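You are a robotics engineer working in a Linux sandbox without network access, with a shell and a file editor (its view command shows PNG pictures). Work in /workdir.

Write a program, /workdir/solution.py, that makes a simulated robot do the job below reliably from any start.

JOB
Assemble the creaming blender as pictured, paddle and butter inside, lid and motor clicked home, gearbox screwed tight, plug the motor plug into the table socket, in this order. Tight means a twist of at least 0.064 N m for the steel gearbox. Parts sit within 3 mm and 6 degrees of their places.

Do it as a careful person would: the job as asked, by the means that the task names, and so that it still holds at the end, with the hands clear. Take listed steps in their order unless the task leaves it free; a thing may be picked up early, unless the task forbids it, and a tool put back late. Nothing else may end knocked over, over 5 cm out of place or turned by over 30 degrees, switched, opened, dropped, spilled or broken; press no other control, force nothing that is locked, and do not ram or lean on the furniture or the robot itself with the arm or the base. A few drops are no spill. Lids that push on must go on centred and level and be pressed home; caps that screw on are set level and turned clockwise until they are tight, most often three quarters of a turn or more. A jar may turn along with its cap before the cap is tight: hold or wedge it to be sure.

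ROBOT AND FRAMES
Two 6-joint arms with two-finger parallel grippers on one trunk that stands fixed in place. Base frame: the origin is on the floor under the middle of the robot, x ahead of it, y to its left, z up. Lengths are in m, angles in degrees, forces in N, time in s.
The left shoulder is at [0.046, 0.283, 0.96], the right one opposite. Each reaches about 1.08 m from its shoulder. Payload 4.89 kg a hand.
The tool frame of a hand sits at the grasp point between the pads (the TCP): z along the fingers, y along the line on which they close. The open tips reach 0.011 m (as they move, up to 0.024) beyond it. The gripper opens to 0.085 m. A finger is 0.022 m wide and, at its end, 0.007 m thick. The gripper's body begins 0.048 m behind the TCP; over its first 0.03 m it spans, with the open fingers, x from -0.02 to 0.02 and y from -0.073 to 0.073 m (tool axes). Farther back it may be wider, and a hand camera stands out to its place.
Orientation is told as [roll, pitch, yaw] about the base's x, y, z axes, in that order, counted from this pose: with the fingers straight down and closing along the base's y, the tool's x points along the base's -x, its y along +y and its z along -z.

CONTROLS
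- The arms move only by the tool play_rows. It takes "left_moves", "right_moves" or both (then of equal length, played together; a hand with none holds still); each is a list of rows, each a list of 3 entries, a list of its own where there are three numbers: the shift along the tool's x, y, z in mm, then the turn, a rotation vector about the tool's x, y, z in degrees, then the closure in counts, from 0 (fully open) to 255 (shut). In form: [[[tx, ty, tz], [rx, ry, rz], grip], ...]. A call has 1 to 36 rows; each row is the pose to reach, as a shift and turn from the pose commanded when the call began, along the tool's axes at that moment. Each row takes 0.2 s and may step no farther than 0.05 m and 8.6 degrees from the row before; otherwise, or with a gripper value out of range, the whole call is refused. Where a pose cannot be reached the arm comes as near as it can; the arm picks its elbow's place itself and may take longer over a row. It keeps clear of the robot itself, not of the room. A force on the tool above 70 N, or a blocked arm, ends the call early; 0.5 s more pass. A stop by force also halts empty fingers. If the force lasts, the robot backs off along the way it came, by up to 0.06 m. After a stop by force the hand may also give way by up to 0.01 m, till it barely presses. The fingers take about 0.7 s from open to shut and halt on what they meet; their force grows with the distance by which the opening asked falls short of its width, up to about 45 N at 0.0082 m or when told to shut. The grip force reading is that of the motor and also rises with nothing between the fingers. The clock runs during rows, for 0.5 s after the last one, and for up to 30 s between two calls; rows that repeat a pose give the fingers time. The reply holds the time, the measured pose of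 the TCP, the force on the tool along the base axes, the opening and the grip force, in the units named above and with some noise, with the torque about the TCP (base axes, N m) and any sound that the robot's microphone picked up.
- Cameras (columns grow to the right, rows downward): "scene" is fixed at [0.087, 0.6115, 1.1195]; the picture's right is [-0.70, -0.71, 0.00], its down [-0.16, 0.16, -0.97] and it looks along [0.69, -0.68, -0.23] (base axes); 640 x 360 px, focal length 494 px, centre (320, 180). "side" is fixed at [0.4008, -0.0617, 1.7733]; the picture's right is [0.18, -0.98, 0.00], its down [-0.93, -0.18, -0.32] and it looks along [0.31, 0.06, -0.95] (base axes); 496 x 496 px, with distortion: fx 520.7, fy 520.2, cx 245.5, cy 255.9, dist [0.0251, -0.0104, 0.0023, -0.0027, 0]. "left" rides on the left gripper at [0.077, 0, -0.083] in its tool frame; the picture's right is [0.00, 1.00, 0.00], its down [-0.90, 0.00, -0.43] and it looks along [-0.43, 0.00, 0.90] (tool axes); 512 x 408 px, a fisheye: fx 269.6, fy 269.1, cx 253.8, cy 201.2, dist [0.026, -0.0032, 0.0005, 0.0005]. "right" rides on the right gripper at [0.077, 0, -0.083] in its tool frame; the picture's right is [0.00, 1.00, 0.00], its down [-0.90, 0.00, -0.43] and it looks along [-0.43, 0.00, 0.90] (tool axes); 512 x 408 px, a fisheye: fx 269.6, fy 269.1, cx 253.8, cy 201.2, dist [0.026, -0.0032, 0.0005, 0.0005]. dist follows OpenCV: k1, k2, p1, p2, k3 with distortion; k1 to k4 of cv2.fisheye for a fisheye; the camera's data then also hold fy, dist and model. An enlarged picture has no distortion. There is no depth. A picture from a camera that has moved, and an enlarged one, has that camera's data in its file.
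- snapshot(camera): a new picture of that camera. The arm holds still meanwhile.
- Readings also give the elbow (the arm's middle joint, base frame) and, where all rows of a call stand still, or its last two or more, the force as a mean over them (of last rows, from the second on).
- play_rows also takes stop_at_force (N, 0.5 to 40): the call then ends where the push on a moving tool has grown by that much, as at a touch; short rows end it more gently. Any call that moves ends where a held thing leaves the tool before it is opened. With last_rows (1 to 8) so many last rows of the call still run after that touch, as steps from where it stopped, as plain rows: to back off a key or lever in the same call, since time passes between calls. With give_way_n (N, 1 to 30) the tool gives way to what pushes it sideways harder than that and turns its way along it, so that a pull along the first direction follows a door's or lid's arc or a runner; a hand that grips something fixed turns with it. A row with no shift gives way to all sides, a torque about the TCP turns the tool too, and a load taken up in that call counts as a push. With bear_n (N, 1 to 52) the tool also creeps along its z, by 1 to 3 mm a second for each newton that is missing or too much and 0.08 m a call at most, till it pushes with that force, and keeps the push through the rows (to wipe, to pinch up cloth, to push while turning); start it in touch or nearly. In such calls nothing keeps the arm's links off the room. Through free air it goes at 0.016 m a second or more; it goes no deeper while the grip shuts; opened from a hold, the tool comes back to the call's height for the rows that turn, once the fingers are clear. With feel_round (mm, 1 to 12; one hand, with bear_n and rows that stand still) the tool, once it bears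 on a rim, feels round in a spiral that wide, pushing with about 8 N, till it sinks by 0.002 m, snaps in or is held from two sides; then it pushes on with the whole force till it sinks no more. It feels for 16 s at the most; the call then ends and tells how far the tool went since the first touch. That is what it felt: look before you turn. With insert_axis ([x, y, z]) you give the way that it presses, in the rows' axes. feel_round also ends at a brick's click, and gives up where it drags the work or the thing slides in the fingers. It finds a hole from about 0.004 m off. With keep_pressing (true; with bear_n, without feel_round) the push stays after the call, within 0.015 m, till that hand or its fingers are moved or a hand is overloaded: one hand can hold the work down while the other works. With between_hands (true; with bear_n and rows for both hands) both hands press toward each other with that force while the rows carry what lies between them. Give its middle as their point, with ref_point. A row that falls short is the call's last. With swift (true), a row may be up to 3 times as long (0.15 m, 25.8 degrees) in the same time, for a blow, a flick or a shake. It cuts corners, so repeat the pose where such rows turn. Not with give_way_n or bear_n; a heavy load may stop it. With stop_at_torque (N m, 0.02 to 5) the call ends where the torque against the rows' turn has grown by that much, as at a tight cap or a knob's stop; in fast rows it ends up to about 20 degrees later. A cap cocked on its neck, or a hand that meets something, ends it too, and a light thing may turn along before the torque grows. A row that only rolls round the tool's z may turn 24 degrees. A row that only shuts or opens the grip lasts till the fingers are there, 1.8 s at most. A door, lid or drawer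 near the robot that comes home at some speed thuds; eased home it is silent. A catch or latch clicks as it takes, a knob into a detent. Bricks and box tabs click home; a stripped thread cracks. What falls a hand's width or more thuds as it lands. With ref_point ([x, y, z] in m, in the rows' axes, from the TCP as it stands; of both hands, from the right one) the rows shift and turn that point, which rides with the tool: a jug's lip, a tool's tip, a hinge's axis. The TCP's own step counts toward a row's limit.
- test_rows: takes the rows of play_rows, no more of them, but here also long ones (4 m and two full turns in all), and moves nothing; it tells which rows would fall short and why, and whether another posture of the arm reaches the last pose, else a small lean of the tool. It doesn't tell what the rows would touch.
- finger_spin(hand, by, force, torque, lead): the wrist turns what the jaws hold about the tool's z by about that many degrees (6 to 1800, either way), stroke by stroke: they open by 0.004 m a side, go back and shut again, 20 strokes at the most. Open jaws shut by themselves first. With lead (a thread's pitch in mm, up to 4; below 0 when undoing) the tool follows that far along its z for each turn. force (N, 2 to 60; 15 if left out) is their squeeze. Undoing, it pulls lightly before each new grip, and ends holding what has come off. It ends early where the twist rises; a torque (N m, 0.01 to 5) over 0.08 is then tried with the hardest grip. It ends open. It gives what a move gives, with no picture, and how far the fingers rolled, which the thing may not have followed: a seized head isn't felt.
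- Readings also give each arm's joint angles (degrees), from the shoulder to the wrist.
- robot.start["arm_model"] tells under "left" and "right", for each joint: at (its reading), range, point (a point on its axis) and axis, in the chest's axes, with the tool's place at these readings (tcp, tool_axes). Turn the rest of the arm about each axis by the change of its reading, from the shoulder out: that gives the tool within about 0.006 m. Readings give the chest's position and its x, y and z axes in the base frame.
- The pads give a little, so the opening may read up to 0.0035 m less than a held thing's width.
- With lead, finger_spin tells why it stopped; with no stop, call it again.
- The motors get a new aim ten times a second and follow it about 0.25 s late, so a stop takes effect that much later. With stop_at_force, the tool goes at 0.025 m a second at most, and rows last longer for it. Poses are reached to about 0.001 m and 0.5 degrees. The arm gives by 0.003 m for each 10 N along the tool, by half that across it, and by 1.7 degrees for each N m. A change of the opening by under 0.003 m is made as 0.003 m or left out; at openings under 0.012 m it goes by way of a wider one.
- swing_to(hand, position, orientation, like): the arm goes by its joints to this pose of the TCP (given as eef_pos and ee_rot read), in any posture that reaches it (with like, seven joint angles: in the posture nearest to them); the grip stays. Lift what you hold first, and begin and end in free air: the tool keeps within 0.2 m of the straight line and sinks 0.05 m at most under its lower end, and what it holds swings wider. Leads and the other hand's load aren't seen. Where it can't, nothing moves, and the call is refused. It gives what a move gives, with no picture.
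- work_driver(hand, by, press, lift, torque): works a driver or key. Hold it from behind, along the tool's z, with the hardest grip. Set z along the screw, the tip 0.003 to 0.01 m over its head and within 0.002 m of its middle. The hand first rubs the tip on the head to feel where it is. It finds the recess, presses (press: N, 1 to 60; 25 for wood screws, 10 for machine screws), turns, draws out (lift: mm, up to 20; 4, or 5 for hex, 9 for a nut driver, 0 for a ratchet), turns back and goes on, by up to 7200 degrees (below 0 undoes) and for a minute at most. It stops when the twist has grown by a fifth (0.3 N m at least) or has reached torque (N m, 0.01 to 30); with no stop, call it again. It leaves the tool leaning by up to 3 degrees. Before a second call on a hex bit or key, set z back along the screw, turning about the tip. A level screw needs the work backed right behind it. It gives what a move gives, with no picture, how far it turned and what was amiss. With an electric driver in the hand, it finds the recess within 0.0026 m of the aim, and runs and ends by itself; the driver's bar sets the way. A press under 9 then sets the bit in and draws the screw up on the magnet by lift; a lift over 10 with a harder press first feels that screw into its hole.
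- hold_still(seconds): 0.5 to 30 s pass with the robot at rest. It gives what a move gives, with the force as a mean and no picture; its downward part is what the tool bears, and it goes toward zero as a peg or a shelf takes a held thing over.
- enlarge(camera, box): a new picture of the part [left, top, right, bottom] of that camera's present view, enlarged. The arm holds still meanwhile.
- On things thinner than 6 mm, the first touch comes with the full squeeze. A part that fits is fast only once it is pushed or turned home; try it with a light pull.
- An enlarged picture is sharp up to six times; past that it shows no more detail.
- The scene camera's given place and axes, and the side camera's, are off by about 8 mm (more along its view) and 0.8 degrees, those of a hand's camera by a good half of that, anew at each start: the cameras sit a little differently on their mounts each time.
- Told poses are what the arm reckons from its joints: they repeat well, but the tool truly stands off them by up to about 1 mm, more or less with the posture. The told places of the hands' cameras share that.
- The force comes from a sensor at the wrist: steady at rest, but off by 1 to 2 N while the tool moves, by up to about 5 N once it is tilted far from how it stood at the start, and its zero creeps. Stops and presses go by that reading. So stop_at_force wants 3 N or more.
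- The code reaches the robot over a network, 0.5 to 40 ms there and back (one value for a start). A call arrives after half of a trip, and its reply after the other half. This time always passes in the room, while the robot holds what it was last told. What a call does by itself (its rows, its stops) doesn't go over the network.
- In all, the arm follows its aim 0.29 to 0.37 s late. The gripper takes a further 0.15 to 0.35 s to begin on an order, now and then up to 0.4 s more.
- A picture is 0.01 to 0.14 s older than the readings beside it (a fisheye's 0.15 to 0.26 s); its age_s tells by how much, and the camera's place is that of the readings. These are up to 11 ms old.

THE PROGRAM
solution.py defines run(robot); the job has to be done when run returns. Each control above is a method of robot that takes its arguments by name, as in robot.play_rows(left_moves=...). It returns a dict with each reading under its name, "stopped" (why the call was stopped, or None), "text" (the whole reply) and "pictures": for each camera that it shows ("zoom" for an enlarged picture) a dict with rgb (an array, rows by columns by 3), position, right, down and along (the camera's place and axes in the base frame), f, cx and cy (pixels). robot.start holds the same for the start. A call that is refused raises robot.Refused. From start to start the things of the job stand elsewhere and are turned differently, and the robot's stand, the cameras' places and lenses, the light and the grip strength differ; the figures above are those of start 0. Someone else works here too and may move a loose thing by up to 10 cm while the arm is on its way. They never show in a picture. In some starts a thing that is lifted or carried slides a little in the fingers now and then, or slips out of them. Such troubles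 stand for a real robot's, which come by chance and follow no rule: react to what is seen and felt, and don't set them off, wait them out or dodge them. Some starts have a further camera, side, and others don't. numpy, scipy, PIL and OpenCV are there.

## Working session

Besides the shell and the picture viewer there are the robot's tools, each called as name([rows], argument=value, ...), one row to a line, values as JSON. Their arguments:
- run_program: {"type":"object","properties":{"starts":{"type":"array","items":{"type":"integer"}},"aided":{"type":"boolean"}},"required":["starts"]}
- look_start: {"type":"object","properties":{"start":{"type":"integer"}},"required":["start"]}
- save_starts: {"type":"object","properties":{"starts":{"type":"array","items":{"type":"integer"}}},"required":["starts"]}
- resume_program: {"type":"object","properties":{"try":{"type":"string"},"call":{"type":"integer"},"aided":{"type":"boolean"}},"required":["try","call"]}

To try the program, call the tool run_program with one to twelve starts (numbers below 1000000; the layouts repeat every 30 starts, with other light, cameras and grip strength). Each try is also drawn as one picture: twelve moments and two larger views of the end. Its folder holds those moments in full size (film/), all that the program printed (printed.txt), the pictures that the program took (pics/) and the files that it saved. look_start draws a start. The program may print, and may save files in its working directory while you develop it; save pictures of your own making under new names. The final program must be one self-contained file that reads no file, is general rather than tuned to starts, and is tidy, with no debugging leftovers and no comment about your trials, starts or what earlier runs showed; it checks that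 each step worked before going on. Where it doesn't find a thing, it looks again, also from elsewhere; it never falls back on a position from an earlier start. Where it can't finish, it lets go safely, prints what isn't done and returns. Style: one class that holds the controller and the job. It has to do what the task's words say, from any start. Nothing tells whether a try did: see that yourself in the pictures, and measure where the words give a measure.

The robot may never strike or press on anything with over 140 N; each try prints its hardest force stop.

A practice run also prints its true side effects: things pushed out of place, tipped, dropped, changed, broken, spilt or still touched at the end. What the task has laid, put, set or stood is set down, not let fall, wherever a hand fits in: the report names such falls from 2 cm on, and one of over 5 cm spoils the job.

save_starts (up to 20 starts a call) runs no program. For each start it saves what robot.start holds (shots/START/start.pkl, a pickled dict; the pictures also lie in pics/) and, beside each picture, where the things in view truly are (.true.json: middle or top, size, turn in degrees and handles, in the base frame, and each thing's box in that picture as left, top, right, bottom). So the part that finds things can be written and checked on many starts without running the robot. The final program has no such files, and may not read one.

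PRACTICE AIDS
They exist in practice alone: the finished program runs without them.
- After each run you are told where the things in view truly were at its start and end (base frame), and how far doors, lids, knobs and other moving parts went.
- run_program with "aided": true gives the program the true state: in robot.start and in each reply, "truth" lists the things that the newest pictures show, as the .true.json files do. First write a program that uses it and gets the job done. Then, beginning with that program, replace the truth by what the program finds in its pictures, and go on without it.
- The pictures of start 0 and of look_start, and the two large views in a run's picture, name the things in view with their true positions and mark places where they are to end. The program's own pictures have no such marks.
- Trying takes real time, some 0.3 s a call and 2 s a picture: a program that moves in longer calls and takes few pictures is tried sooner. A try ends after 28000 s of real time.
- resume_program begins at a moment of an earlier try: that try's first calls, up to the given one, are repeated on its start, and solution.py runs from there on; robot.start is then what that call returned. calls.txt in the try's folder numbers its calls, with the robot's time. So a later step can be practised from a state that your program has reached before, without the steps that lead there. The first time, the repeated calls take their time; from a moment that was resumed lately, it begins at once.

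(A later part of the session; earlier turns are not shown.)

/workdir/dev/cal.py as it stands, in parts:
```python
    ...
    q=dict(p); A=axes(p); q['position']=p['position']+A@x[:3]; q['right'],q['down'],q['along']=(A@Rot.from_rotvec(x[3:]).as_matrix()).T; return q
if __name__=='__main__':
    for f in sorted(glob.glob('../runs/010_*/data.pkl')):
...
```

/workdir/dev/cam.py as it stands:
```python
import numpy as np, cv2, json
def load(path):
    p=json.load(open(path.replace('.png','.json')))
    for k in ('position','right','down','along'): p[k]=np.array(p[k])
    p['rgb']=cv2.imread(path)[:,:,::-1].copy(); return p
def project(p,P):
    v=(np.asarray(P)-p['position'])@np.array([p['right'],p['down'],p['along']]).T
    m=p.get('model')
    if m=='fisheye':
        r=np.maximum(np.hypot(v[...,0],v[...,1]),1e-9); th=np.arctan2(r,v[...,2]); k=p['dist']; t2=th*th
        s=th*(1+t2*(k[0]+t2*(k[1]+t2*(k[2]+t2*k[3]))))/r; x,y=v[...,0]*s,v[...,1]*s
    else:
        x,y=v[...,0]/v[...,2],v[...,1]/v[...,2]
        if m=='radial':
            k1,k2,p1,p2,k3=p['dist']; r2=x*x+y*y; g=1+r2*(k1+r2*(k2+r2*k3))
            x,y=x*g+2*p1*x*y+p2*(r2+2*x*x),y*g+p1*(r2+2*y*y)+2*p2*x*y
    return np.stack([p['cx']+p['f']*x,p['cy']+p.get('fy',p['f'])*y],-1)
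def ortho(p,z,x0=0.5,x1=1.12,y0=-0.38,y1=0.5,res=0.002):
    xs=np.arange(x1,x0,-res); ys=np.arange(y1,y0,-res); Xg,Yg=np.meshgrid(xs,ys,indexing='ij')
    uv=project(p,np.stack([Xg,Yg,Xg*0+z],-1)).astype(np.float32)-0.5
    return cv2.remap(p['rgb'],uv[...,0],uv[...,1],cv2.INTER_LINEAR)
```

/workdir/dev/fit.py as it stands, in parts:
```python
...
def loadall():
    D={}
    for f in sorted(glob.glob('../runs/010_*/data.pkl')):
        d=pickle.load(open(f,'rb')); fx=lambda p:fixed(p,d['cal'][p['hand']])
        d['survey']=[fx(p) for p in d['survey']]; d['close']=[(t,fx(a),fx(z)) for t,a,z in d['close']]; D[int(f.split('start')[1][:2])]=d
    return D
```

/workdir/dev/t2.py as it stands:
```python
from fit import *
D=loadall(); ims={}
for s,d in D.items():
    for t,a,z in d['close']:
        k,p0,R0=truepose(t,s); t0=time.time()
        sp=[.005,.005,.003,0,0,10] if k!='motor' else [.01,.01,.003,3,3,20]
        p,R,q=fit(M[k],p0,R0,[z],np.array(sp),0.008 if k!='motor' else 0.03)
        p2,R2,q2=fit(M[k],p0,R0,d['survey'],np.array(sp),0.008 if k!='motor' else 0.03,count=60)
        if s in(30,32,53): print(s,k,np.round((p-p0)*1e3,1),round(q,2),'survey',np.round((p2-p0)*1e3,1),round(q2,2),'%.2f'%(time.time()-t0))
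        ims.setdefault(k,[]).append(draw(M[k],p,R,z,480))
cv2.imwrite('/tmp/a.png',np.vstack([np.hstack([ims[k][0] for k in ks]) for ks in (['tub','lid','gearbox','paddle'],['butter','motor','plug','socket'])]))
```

View /workdir/start0/pics/000_scene.png

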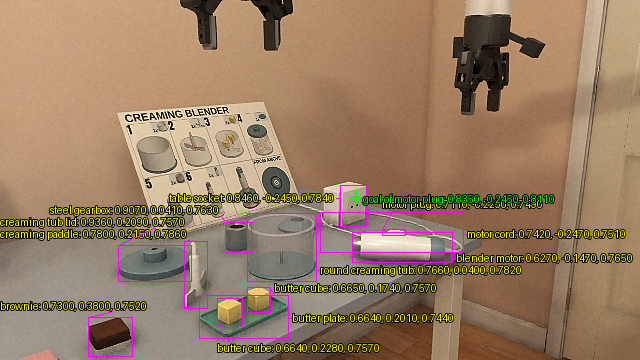

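```bash
cd /workdir/dev; python3 t2.py | head -30; cat ../shots/0/pics/000_side.true.json | python3 -c "
import json,sys
d=json.load(sys.stdin)
for t in (d if isinstance(d,list) else d.get('things',d)): print({k:v for k,v in t.items() if k!='box'})"
```

```text
30 butter [-0.6  0.3  1.2] 0.97 survey [-0.3  0.3  0.2] 0.62 0.16
30 paddle [-2.7  0.6  3.8] 0.36 survey [-0.   0.3 -0.4] 0.35 0.18
30 lid [ 0.3 -0.5 -0.6] 0.61 survey [ 0.1 -0.1 -0.7] 0.54 0.22
30 gearbox [-0.8 -0.5  0.2] 0.78 survey [-0.3 -0.4  0.2] 0.56 0.33
30 tub [0.3 0.3 0.5] 0.48 survey [-0.   0.2  0.1] 0.56 0.24
30 motor [-2.7 23.7 -0.3] 0.52 survey [-2.2 23.4  1.2] 0.54 0.22
30 plug [-0.   0.8 -1.8] 0.67 survey [-0.6  1.1  0.8] 0.71 0.18
30 socket [-5.2  0.6  6.9] 0.53 survey [-1.1 -0.1 -0.4] 0.43 0.19
32 butter [-0.9 -0.7  0.8] 0.96 survey [-0.  -0.1 -1.9] 0.54 0.16
32 motor [-7.1 -3.6  7.6] 0.61 survey [-5.1 -2.6 -0.9] 0.58 0.22
32 paddle [-3.1  0.1  1.8] 0.47 survey [-0.  -0.6 -2.2] 0.33 0.19
32 gearbox [-1.1  0.2  0.5] 0.79 survey [-1.2 -0.8 -1.4] 0.56 0.31
32 tub [-0.3 -0.6  0.3] 0.5 survey [-0.8 -1.4 -2.1] 0.54 0.24
32 plug [ 0.8 -0.8 -2.7] 0.67 survey [-1.2 -1.2 -0.8] 0.5 0.15
32 lid [-0.7 -1.  -0.9] 0.59 survey [-0.7 -2.1 -2.3] 0.49 0.22
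32 socket [-0.5  0.6  2.2] 0.4 survey [-1.6 -2.3 -1.4] 0.3 0.18
53 paddle [0.2 0.1 1. ] 0.4 survey [-0.3 -0.7 -1. ] 0.34 0.21
53 butter [-0.5 -0.1 -1.5] 0.97 survey [ 0.1 -0.3 -0.9] 0.6 0.13
53 lid [ 0.4 -0.3 -3.5] 0.64 survey [-0.1 -0.5 -2.1] 0.5 0.23
53 tub [-0.1 -0.3 -2.7] 0.53 survey [-0.2  0.1 -1.9] 0.5 0.25
53 motor [ 0.6  0.2 -2.8] 0.53 survey [ 1.1 -1.2 -3.2] 0.51 0.26
53 gearbox [ 0.4  0.3 -1.7] 0.76 survey [ 0.2 -0.5 -1.7] 0.56 0.33
53 plug [ 1.6  1.1 -2.8] 0.66 survey [ 0.8  0.9 -0.8] 0.62 0.19
53 socket [-3.8  0.1  6. ] 0.57 survey [-0.6  0.2  0.6] 0.38 0.21
{'name': 'round creaming tub', 'centre': [0.766, 0.04, 0.782], 'size': [0.128, 0.128, 0.085], 'yaw': -86.0, 'tilt': 0, 'foot_top_z': [0.74, 0.825]}
{'name': 'creaming paddle', 'centre': [0.78, 0.215, 0.786], 'size': [0.104, 0.024, 0.092], 'yaw': -49.0, 'tilt': 0, 'foot_top_z': [0.74, 0.832]}
{'name': 'butter cube', 'centre': [0.664, 0.228, 0.757], 'size': [0.026, 0.026, 0.026], 'yaw': -84.0, 'tilt': 0, 'foot_top_z': [0.744, 0.77]}
{'name': 'butter cube', 'centre': [0.665, 0.174, 0.757], 'size': [0.026, 0.026, 0.026], 'yaw': -93.0, 'tilt': 0, 'foot_top_z': [0.744, 0.77]}
{'name': 'creaming tub lid', 'centre': [0.936, 0.209, 0.757], 'size': [0.133, 0.133, 0.034], 'yaw': -83.0, 'tilt': 0, 'foot_top_z': [0.74, 0.774]}
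{'name': 'steel gearbox', 'centre': [0.907, 0.041, 0.763], 'size': [0.053, 0.053, 0.046], 'yaw': 100.0, 'tilt': 0, 'foot_top_z': [0.74, 0.786]}
{'name': 'blender motor', 'centre': [0.627, -0.147, 0.765], 'size': [0.054, 0.054, 0.188], 'yaw': -62.0, 'tilt': 92, 'foot_top_z': [0.73, 0.801]}
{'name': 'motor plug', 'centre': [0.711, -0.225, 0.749], 'size': [0.036, 0.018, 0.053], 'yaw': -82.0, 'tilt': 90, 'foot_top_z': [0.74, 0.758]}
{'name': 'table socket', 'centre': [0.846, -0.245, 0.784], 'size': [0.084, 0.084, 0.022], 'yaw': -90.0, 'tilt': 90, 'foot_top_z': [0.742, 0.826]}
{'name': 'motor cord', 'centre': [0.742, -0.247, 0.751], 'corners': [[0.904, -0.202, 0.754], [0.535, -0.209, 0.777], [0.535, -0.214, 0.767], [0.893, -0.297, 0.744]], 'top_z': 0.788}
{'name': 'butter plate', 'centre': [0.664, 0.201, 0.744], 'size': [0.12, 0.075, 0.008], 'yaw': -89.0, 'tilt': 0, 'foot_top_z': [0.74, 0.748]}
{'name': 'brownie', 'centre': [0.73, 0.38, 0.752], 'size': [0.046, 0.046, 0.025], 'yaw': -96.0, 'tilt': 0, 'foot_top_z': [0.74, 0.765]}
```

View /tmp/a.png

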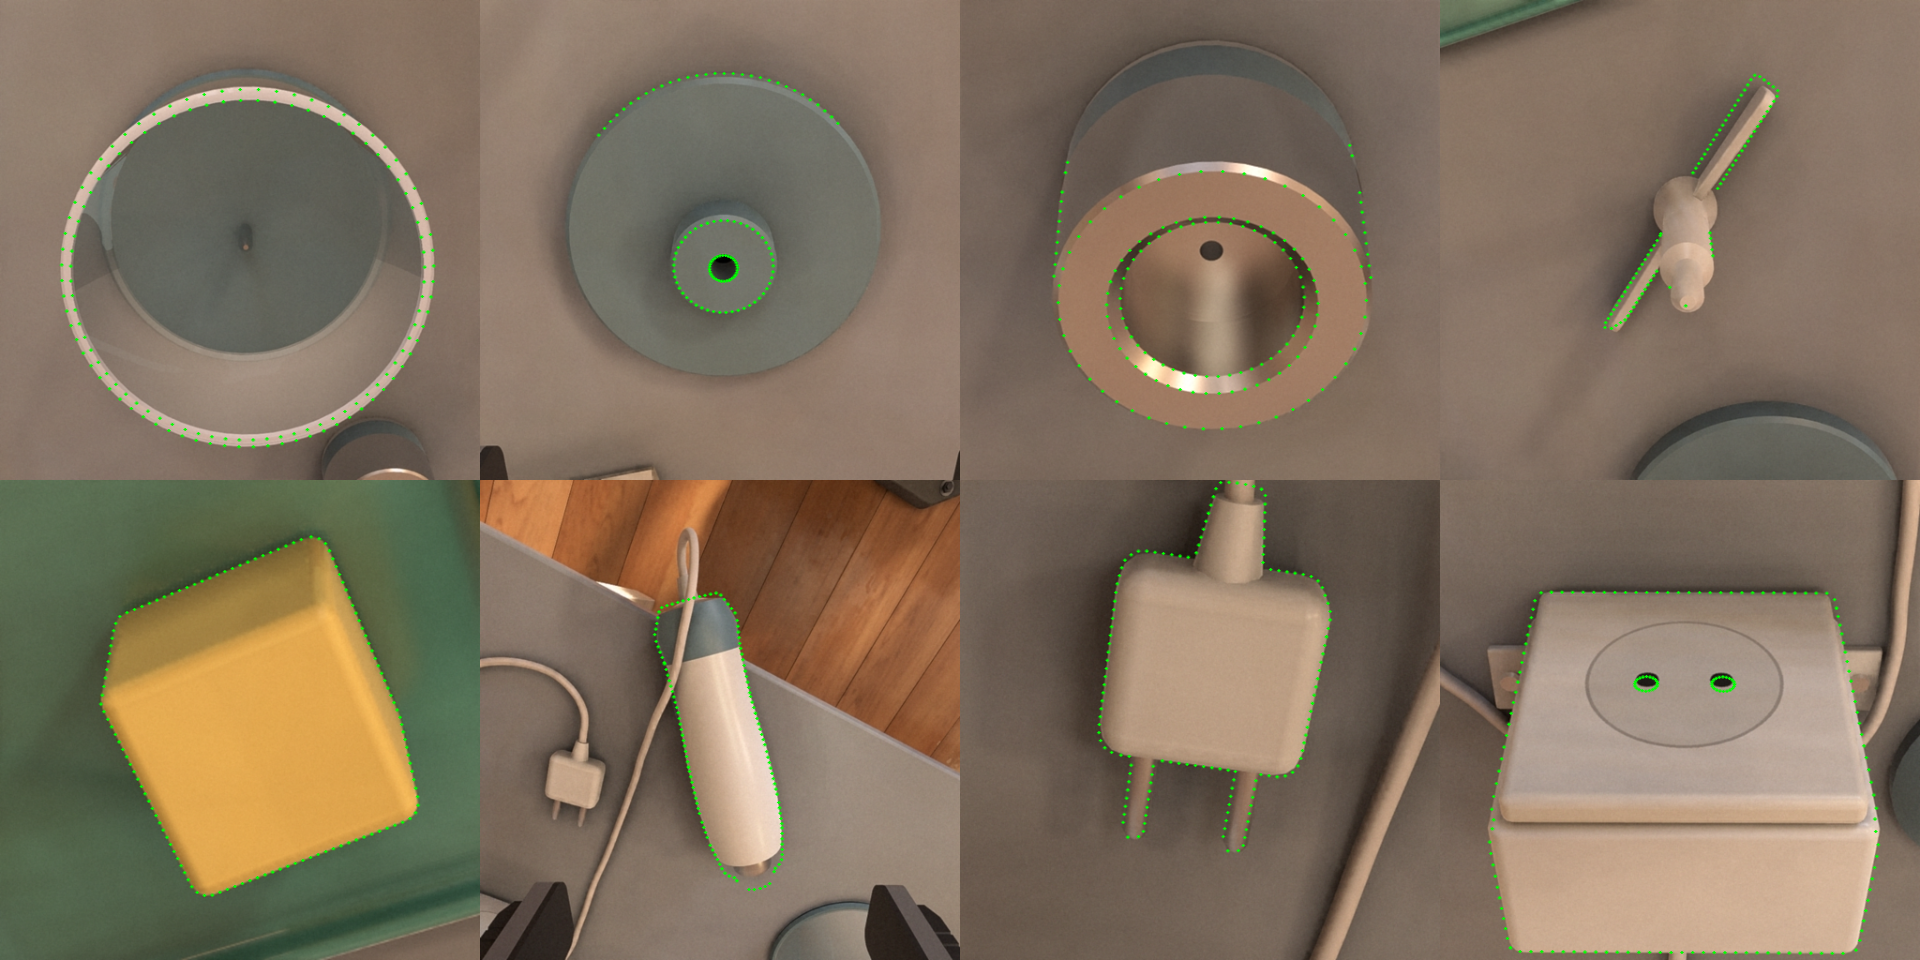

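```bash
cd /workdir/dev; cat > lay.py <<'E'
import json,glob,numpy as np,cv2
from cam import *
def truth(s):
    T={}
    for f in glob.glob(f'/workdir/shots/{s}/pics/*.true.json'):
        d=json.load(open(f)); d=d if isinstance(d,list) else d.get('things',d)
        for t in d: T[(t['name'],tuple(t['centre']))]=t
    return list(T.values())
if __name__=='__main__':
    ims=[]
    for s in range(30):
        p=load(f'/workdir/shots/{s}/pics/000_side.png'); o=ortho(p,0.76,0.5,1.14,-0.42,0.5,0.0029)[:,:,::-1].copy(); cv2.putText(o,str(s),(3,16),0,0.6,(0,255,0),2)
        for sy in(.42,-.42): cv2.circle(o,(int((0.5-sy)/.0029),int((1.14-.06)/.0029)),int(.9/.0029),(0,0,255),1)
        ims.append(o)
        out=[]
        for n in('round creaming tub','creaming paddle','butter cube','creaming tub lid','steel gearbox','blender motor','motor plug','table socket'):
            t=[t for t in truth(s) if t['name']==n]
            if not t: out.append('   -/-   '); continue
            c=np.array([x['centre'] for x in t]); out.append('%3d/%3d  '%tuple(100*np.hypot(c[:,0]-.06,c[:,1]-y).max() for y in(.42,-.42)))
        print('%2d'%s,''.join(out))
    cv2.imwrite('/tmp/a.png',np.vstack([np.hstack(ims[i:i+6]) for i in range(0,30,6)]))
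E
echo "   tub      paddle   butter   lid      gearbox  motor    plug     socket"; python3 lay.py
```

```text
   tub      paddle   butter   lid      gearbox  motor    plug     socket
 0  80/ 84   74/ 96   65/ 88   90/107   92/ 96   80/ 62   91/ 67  102/ 80  
 1  88/ 91   83/ 70   67/ 92   85/113   78/ 98   72/ 77   87/ 68  102/ 80  
 2  77/ 83  101/115   80/107   96/ 97   66/ 82   69/ 94   65/ 67   80/ 64  
 3  81/ 81   81/ 94   65/ 91   91/110   73/ 67  100/101   87/ 68  102/ 80  
 4  79/ 89   74/ 71   66/ 96   91/111   97/102   92/ 87   79/ 65   99/ 81  
 5  94/ 97   73/ 70   70/ 93   81/102   86/ 75   75/ 83   84/ 65  102/ 80  
 6  86/ 88   61/ 83   76/102   92/109  102/103   78/ 66   90/ 65  102/ 80  
 7  85/ 86   77/100   71/ 92   88/107   94/100   74/ 76   87/ 68  102/ 80  
 8  91/ 92   73/ 98   65/ 89   88/107   81/ 70   73/ 82   87/ 68  102/ 80  
 9  80/ 88   94/100   68/ 82   88/108   90/ 81   82/ 68   94/ 66  102/ 80  
10  98/110   78/110   67/103   91/122   80/103   79/ 87   88/ 75  100/ 88  
11  83/ 94   83/119   68/ 92   89/111   73/ 84   99/ 95   86/ 73   96/ 83  
12  80/ 75   74/ 94   63/ 88   87/105   93/ 98   98/ 89   86/ 67  102/ 80  
13  92/ 94   73/ 72   67/ 84   79/100   84/ 74   96/ 84   80/ 63  102/ 80  
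14  79/ 81   74/ 92   62/ 89   90/106   74/ 66   96/ 96   86/ 67  102/ 80  
15  74/ 79   63/ 96   67/ 89   87/104   85/ 73  102/101   87/ 68  102/ 80  
16  85/ 86   81/100   66/ 91   92/108   74/ 75   87/ 74   96/ 70  102/ 80  
17  93/ 95   79/ 66   65/ 89   78/100   84/ 78   80/ 83   87/ 68  102/ 80  
18  87/ 94   72/ 99   67/ 84   87/110  103/101   76/ 72   94/ 66  102/ 80  
19  82/ 84   84/112   63/ 88   91/107   73/ 72   78/ 93   87/ 68  102/ 80  
20  81/ 91   95/103   62/ 96   82/116  104/102   78/100   80/ 72   96/ 83  
21  95/ 98   69/ 75   63/ 89   87/104   77/ 84   88/ 77   96/ 71  102/ 80  
22  85/ 87   76/ 99   65/ 91   91/109   72/ 75  103/102   89/ 69  102/ 80  
23  74/ 77   83/109   63/ 90   88/101   89/ 76   96/ 97   85/ 68  102/ 80  
24  82/ 88   92/110   84/111  100/106   76/ 74   98/ 87   65/ 67   80/ 64  
25  94/104   70/ 96   59/ 93   88/114   81/ 90   71/ 83   76/ 71   96/ 83  
26  78/ 74   75/ 87   65/ 84   84/109   87/ 87   97/ 98   87/ 68  102/ 80  
27  92/ 98   78/ 89   67/ 84   89/112   78/ 79   86/ 71   90/ 65  102/ 80  
28  81/ 81   98/ 96   68/ 90   88/108   71/ 69  104/ 90   94/ 69  102/ 80  
29  84/ 90  102/102   68/ 94   85/113  100/105   71/ 78   88/ 74  103/ 86  
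```

View /tmp/a.png

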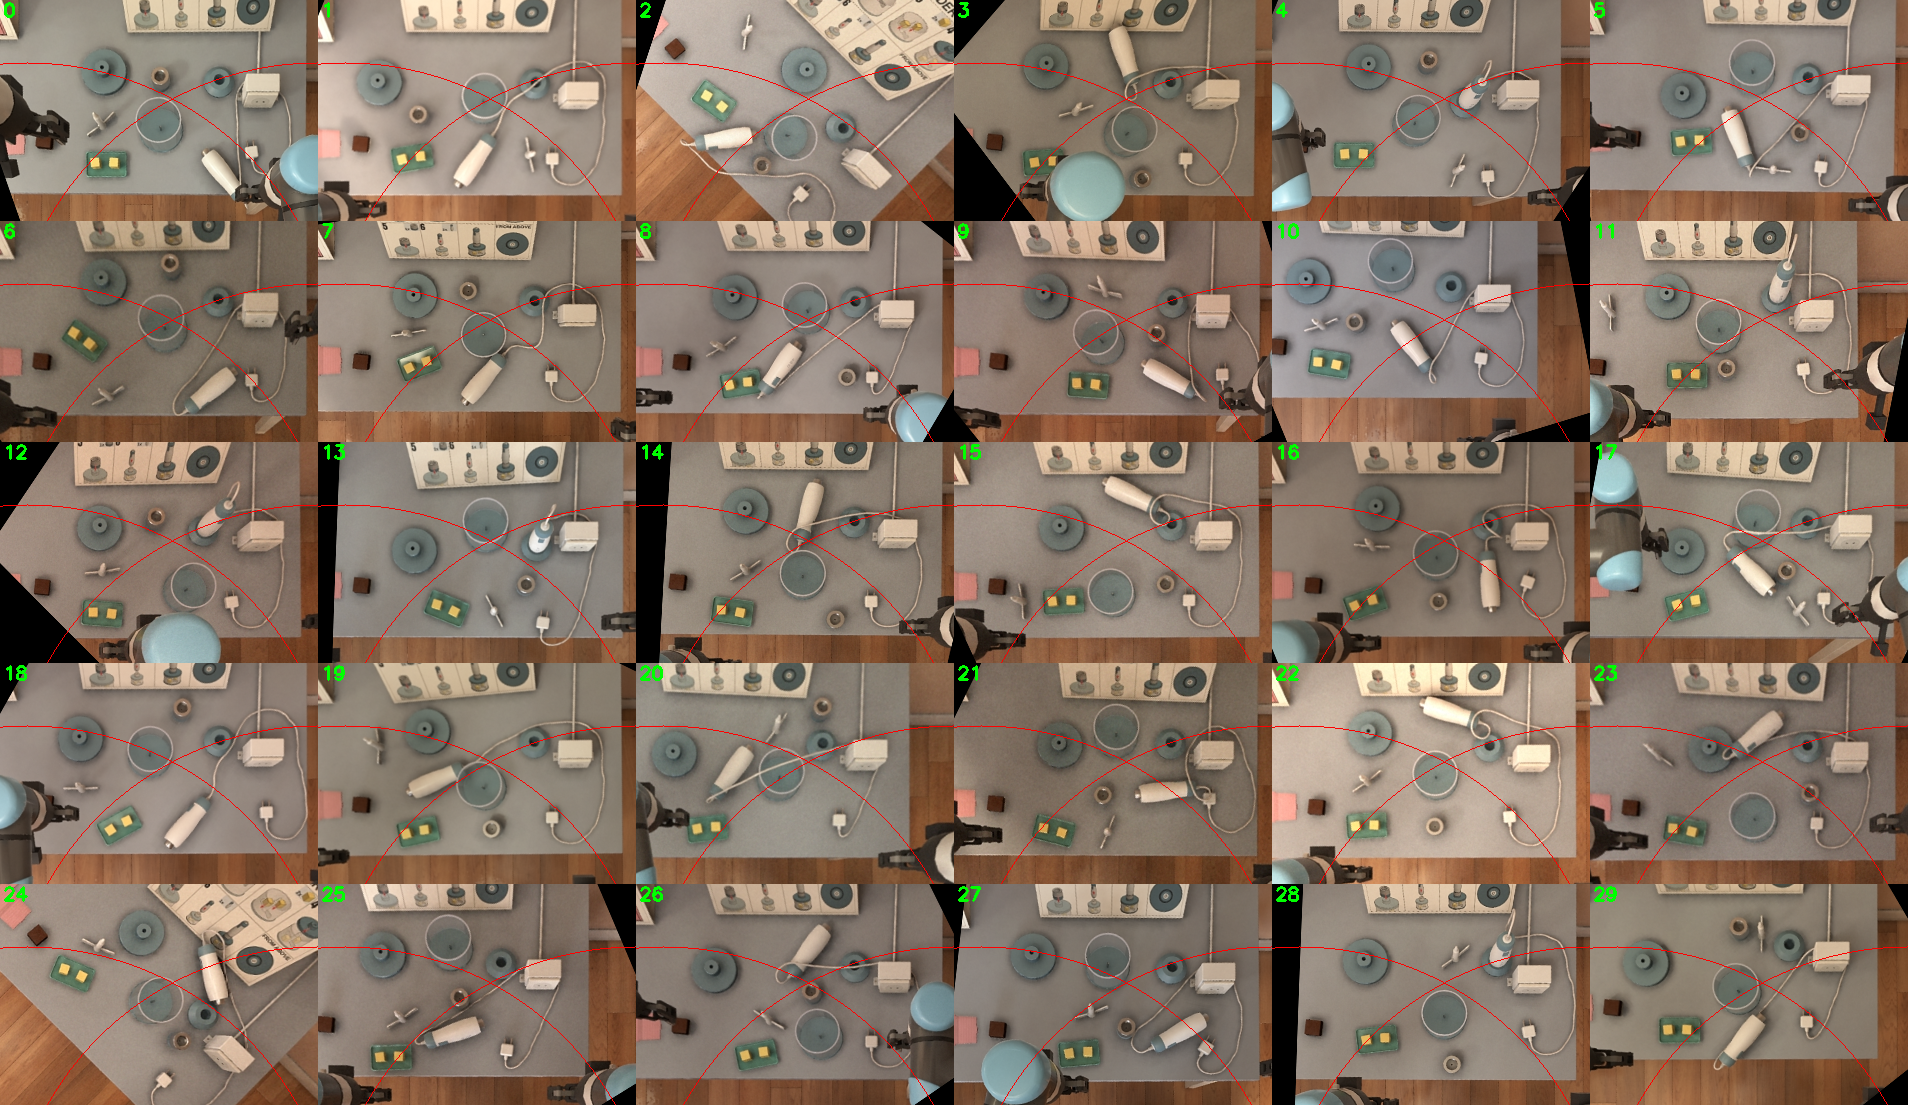

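```bash
cd /workdir/dev; cat > t3.py <<'E'
from fit import *
D=loadall(); rows=[]
for s in (30,32,53):
    d=D[s]; P=[p for p in d['survey'] if p['hand']=='left']
    im=np.median([p['rgb'] for p in P],0).astype(np.float32)
    im=(255*(im/255)**0.55).astype(np.uint8)[:,:,::-1]
    rows.append(cv2.resize(im[230:408],None,fx=3,fy=3,interpolation=cv2.INTER_CUBIC))
cv2.imwrite('/tmp/a.png',np.vstack(rows[:2]))
E
python3 t3.py
```

```text
(no output)
```

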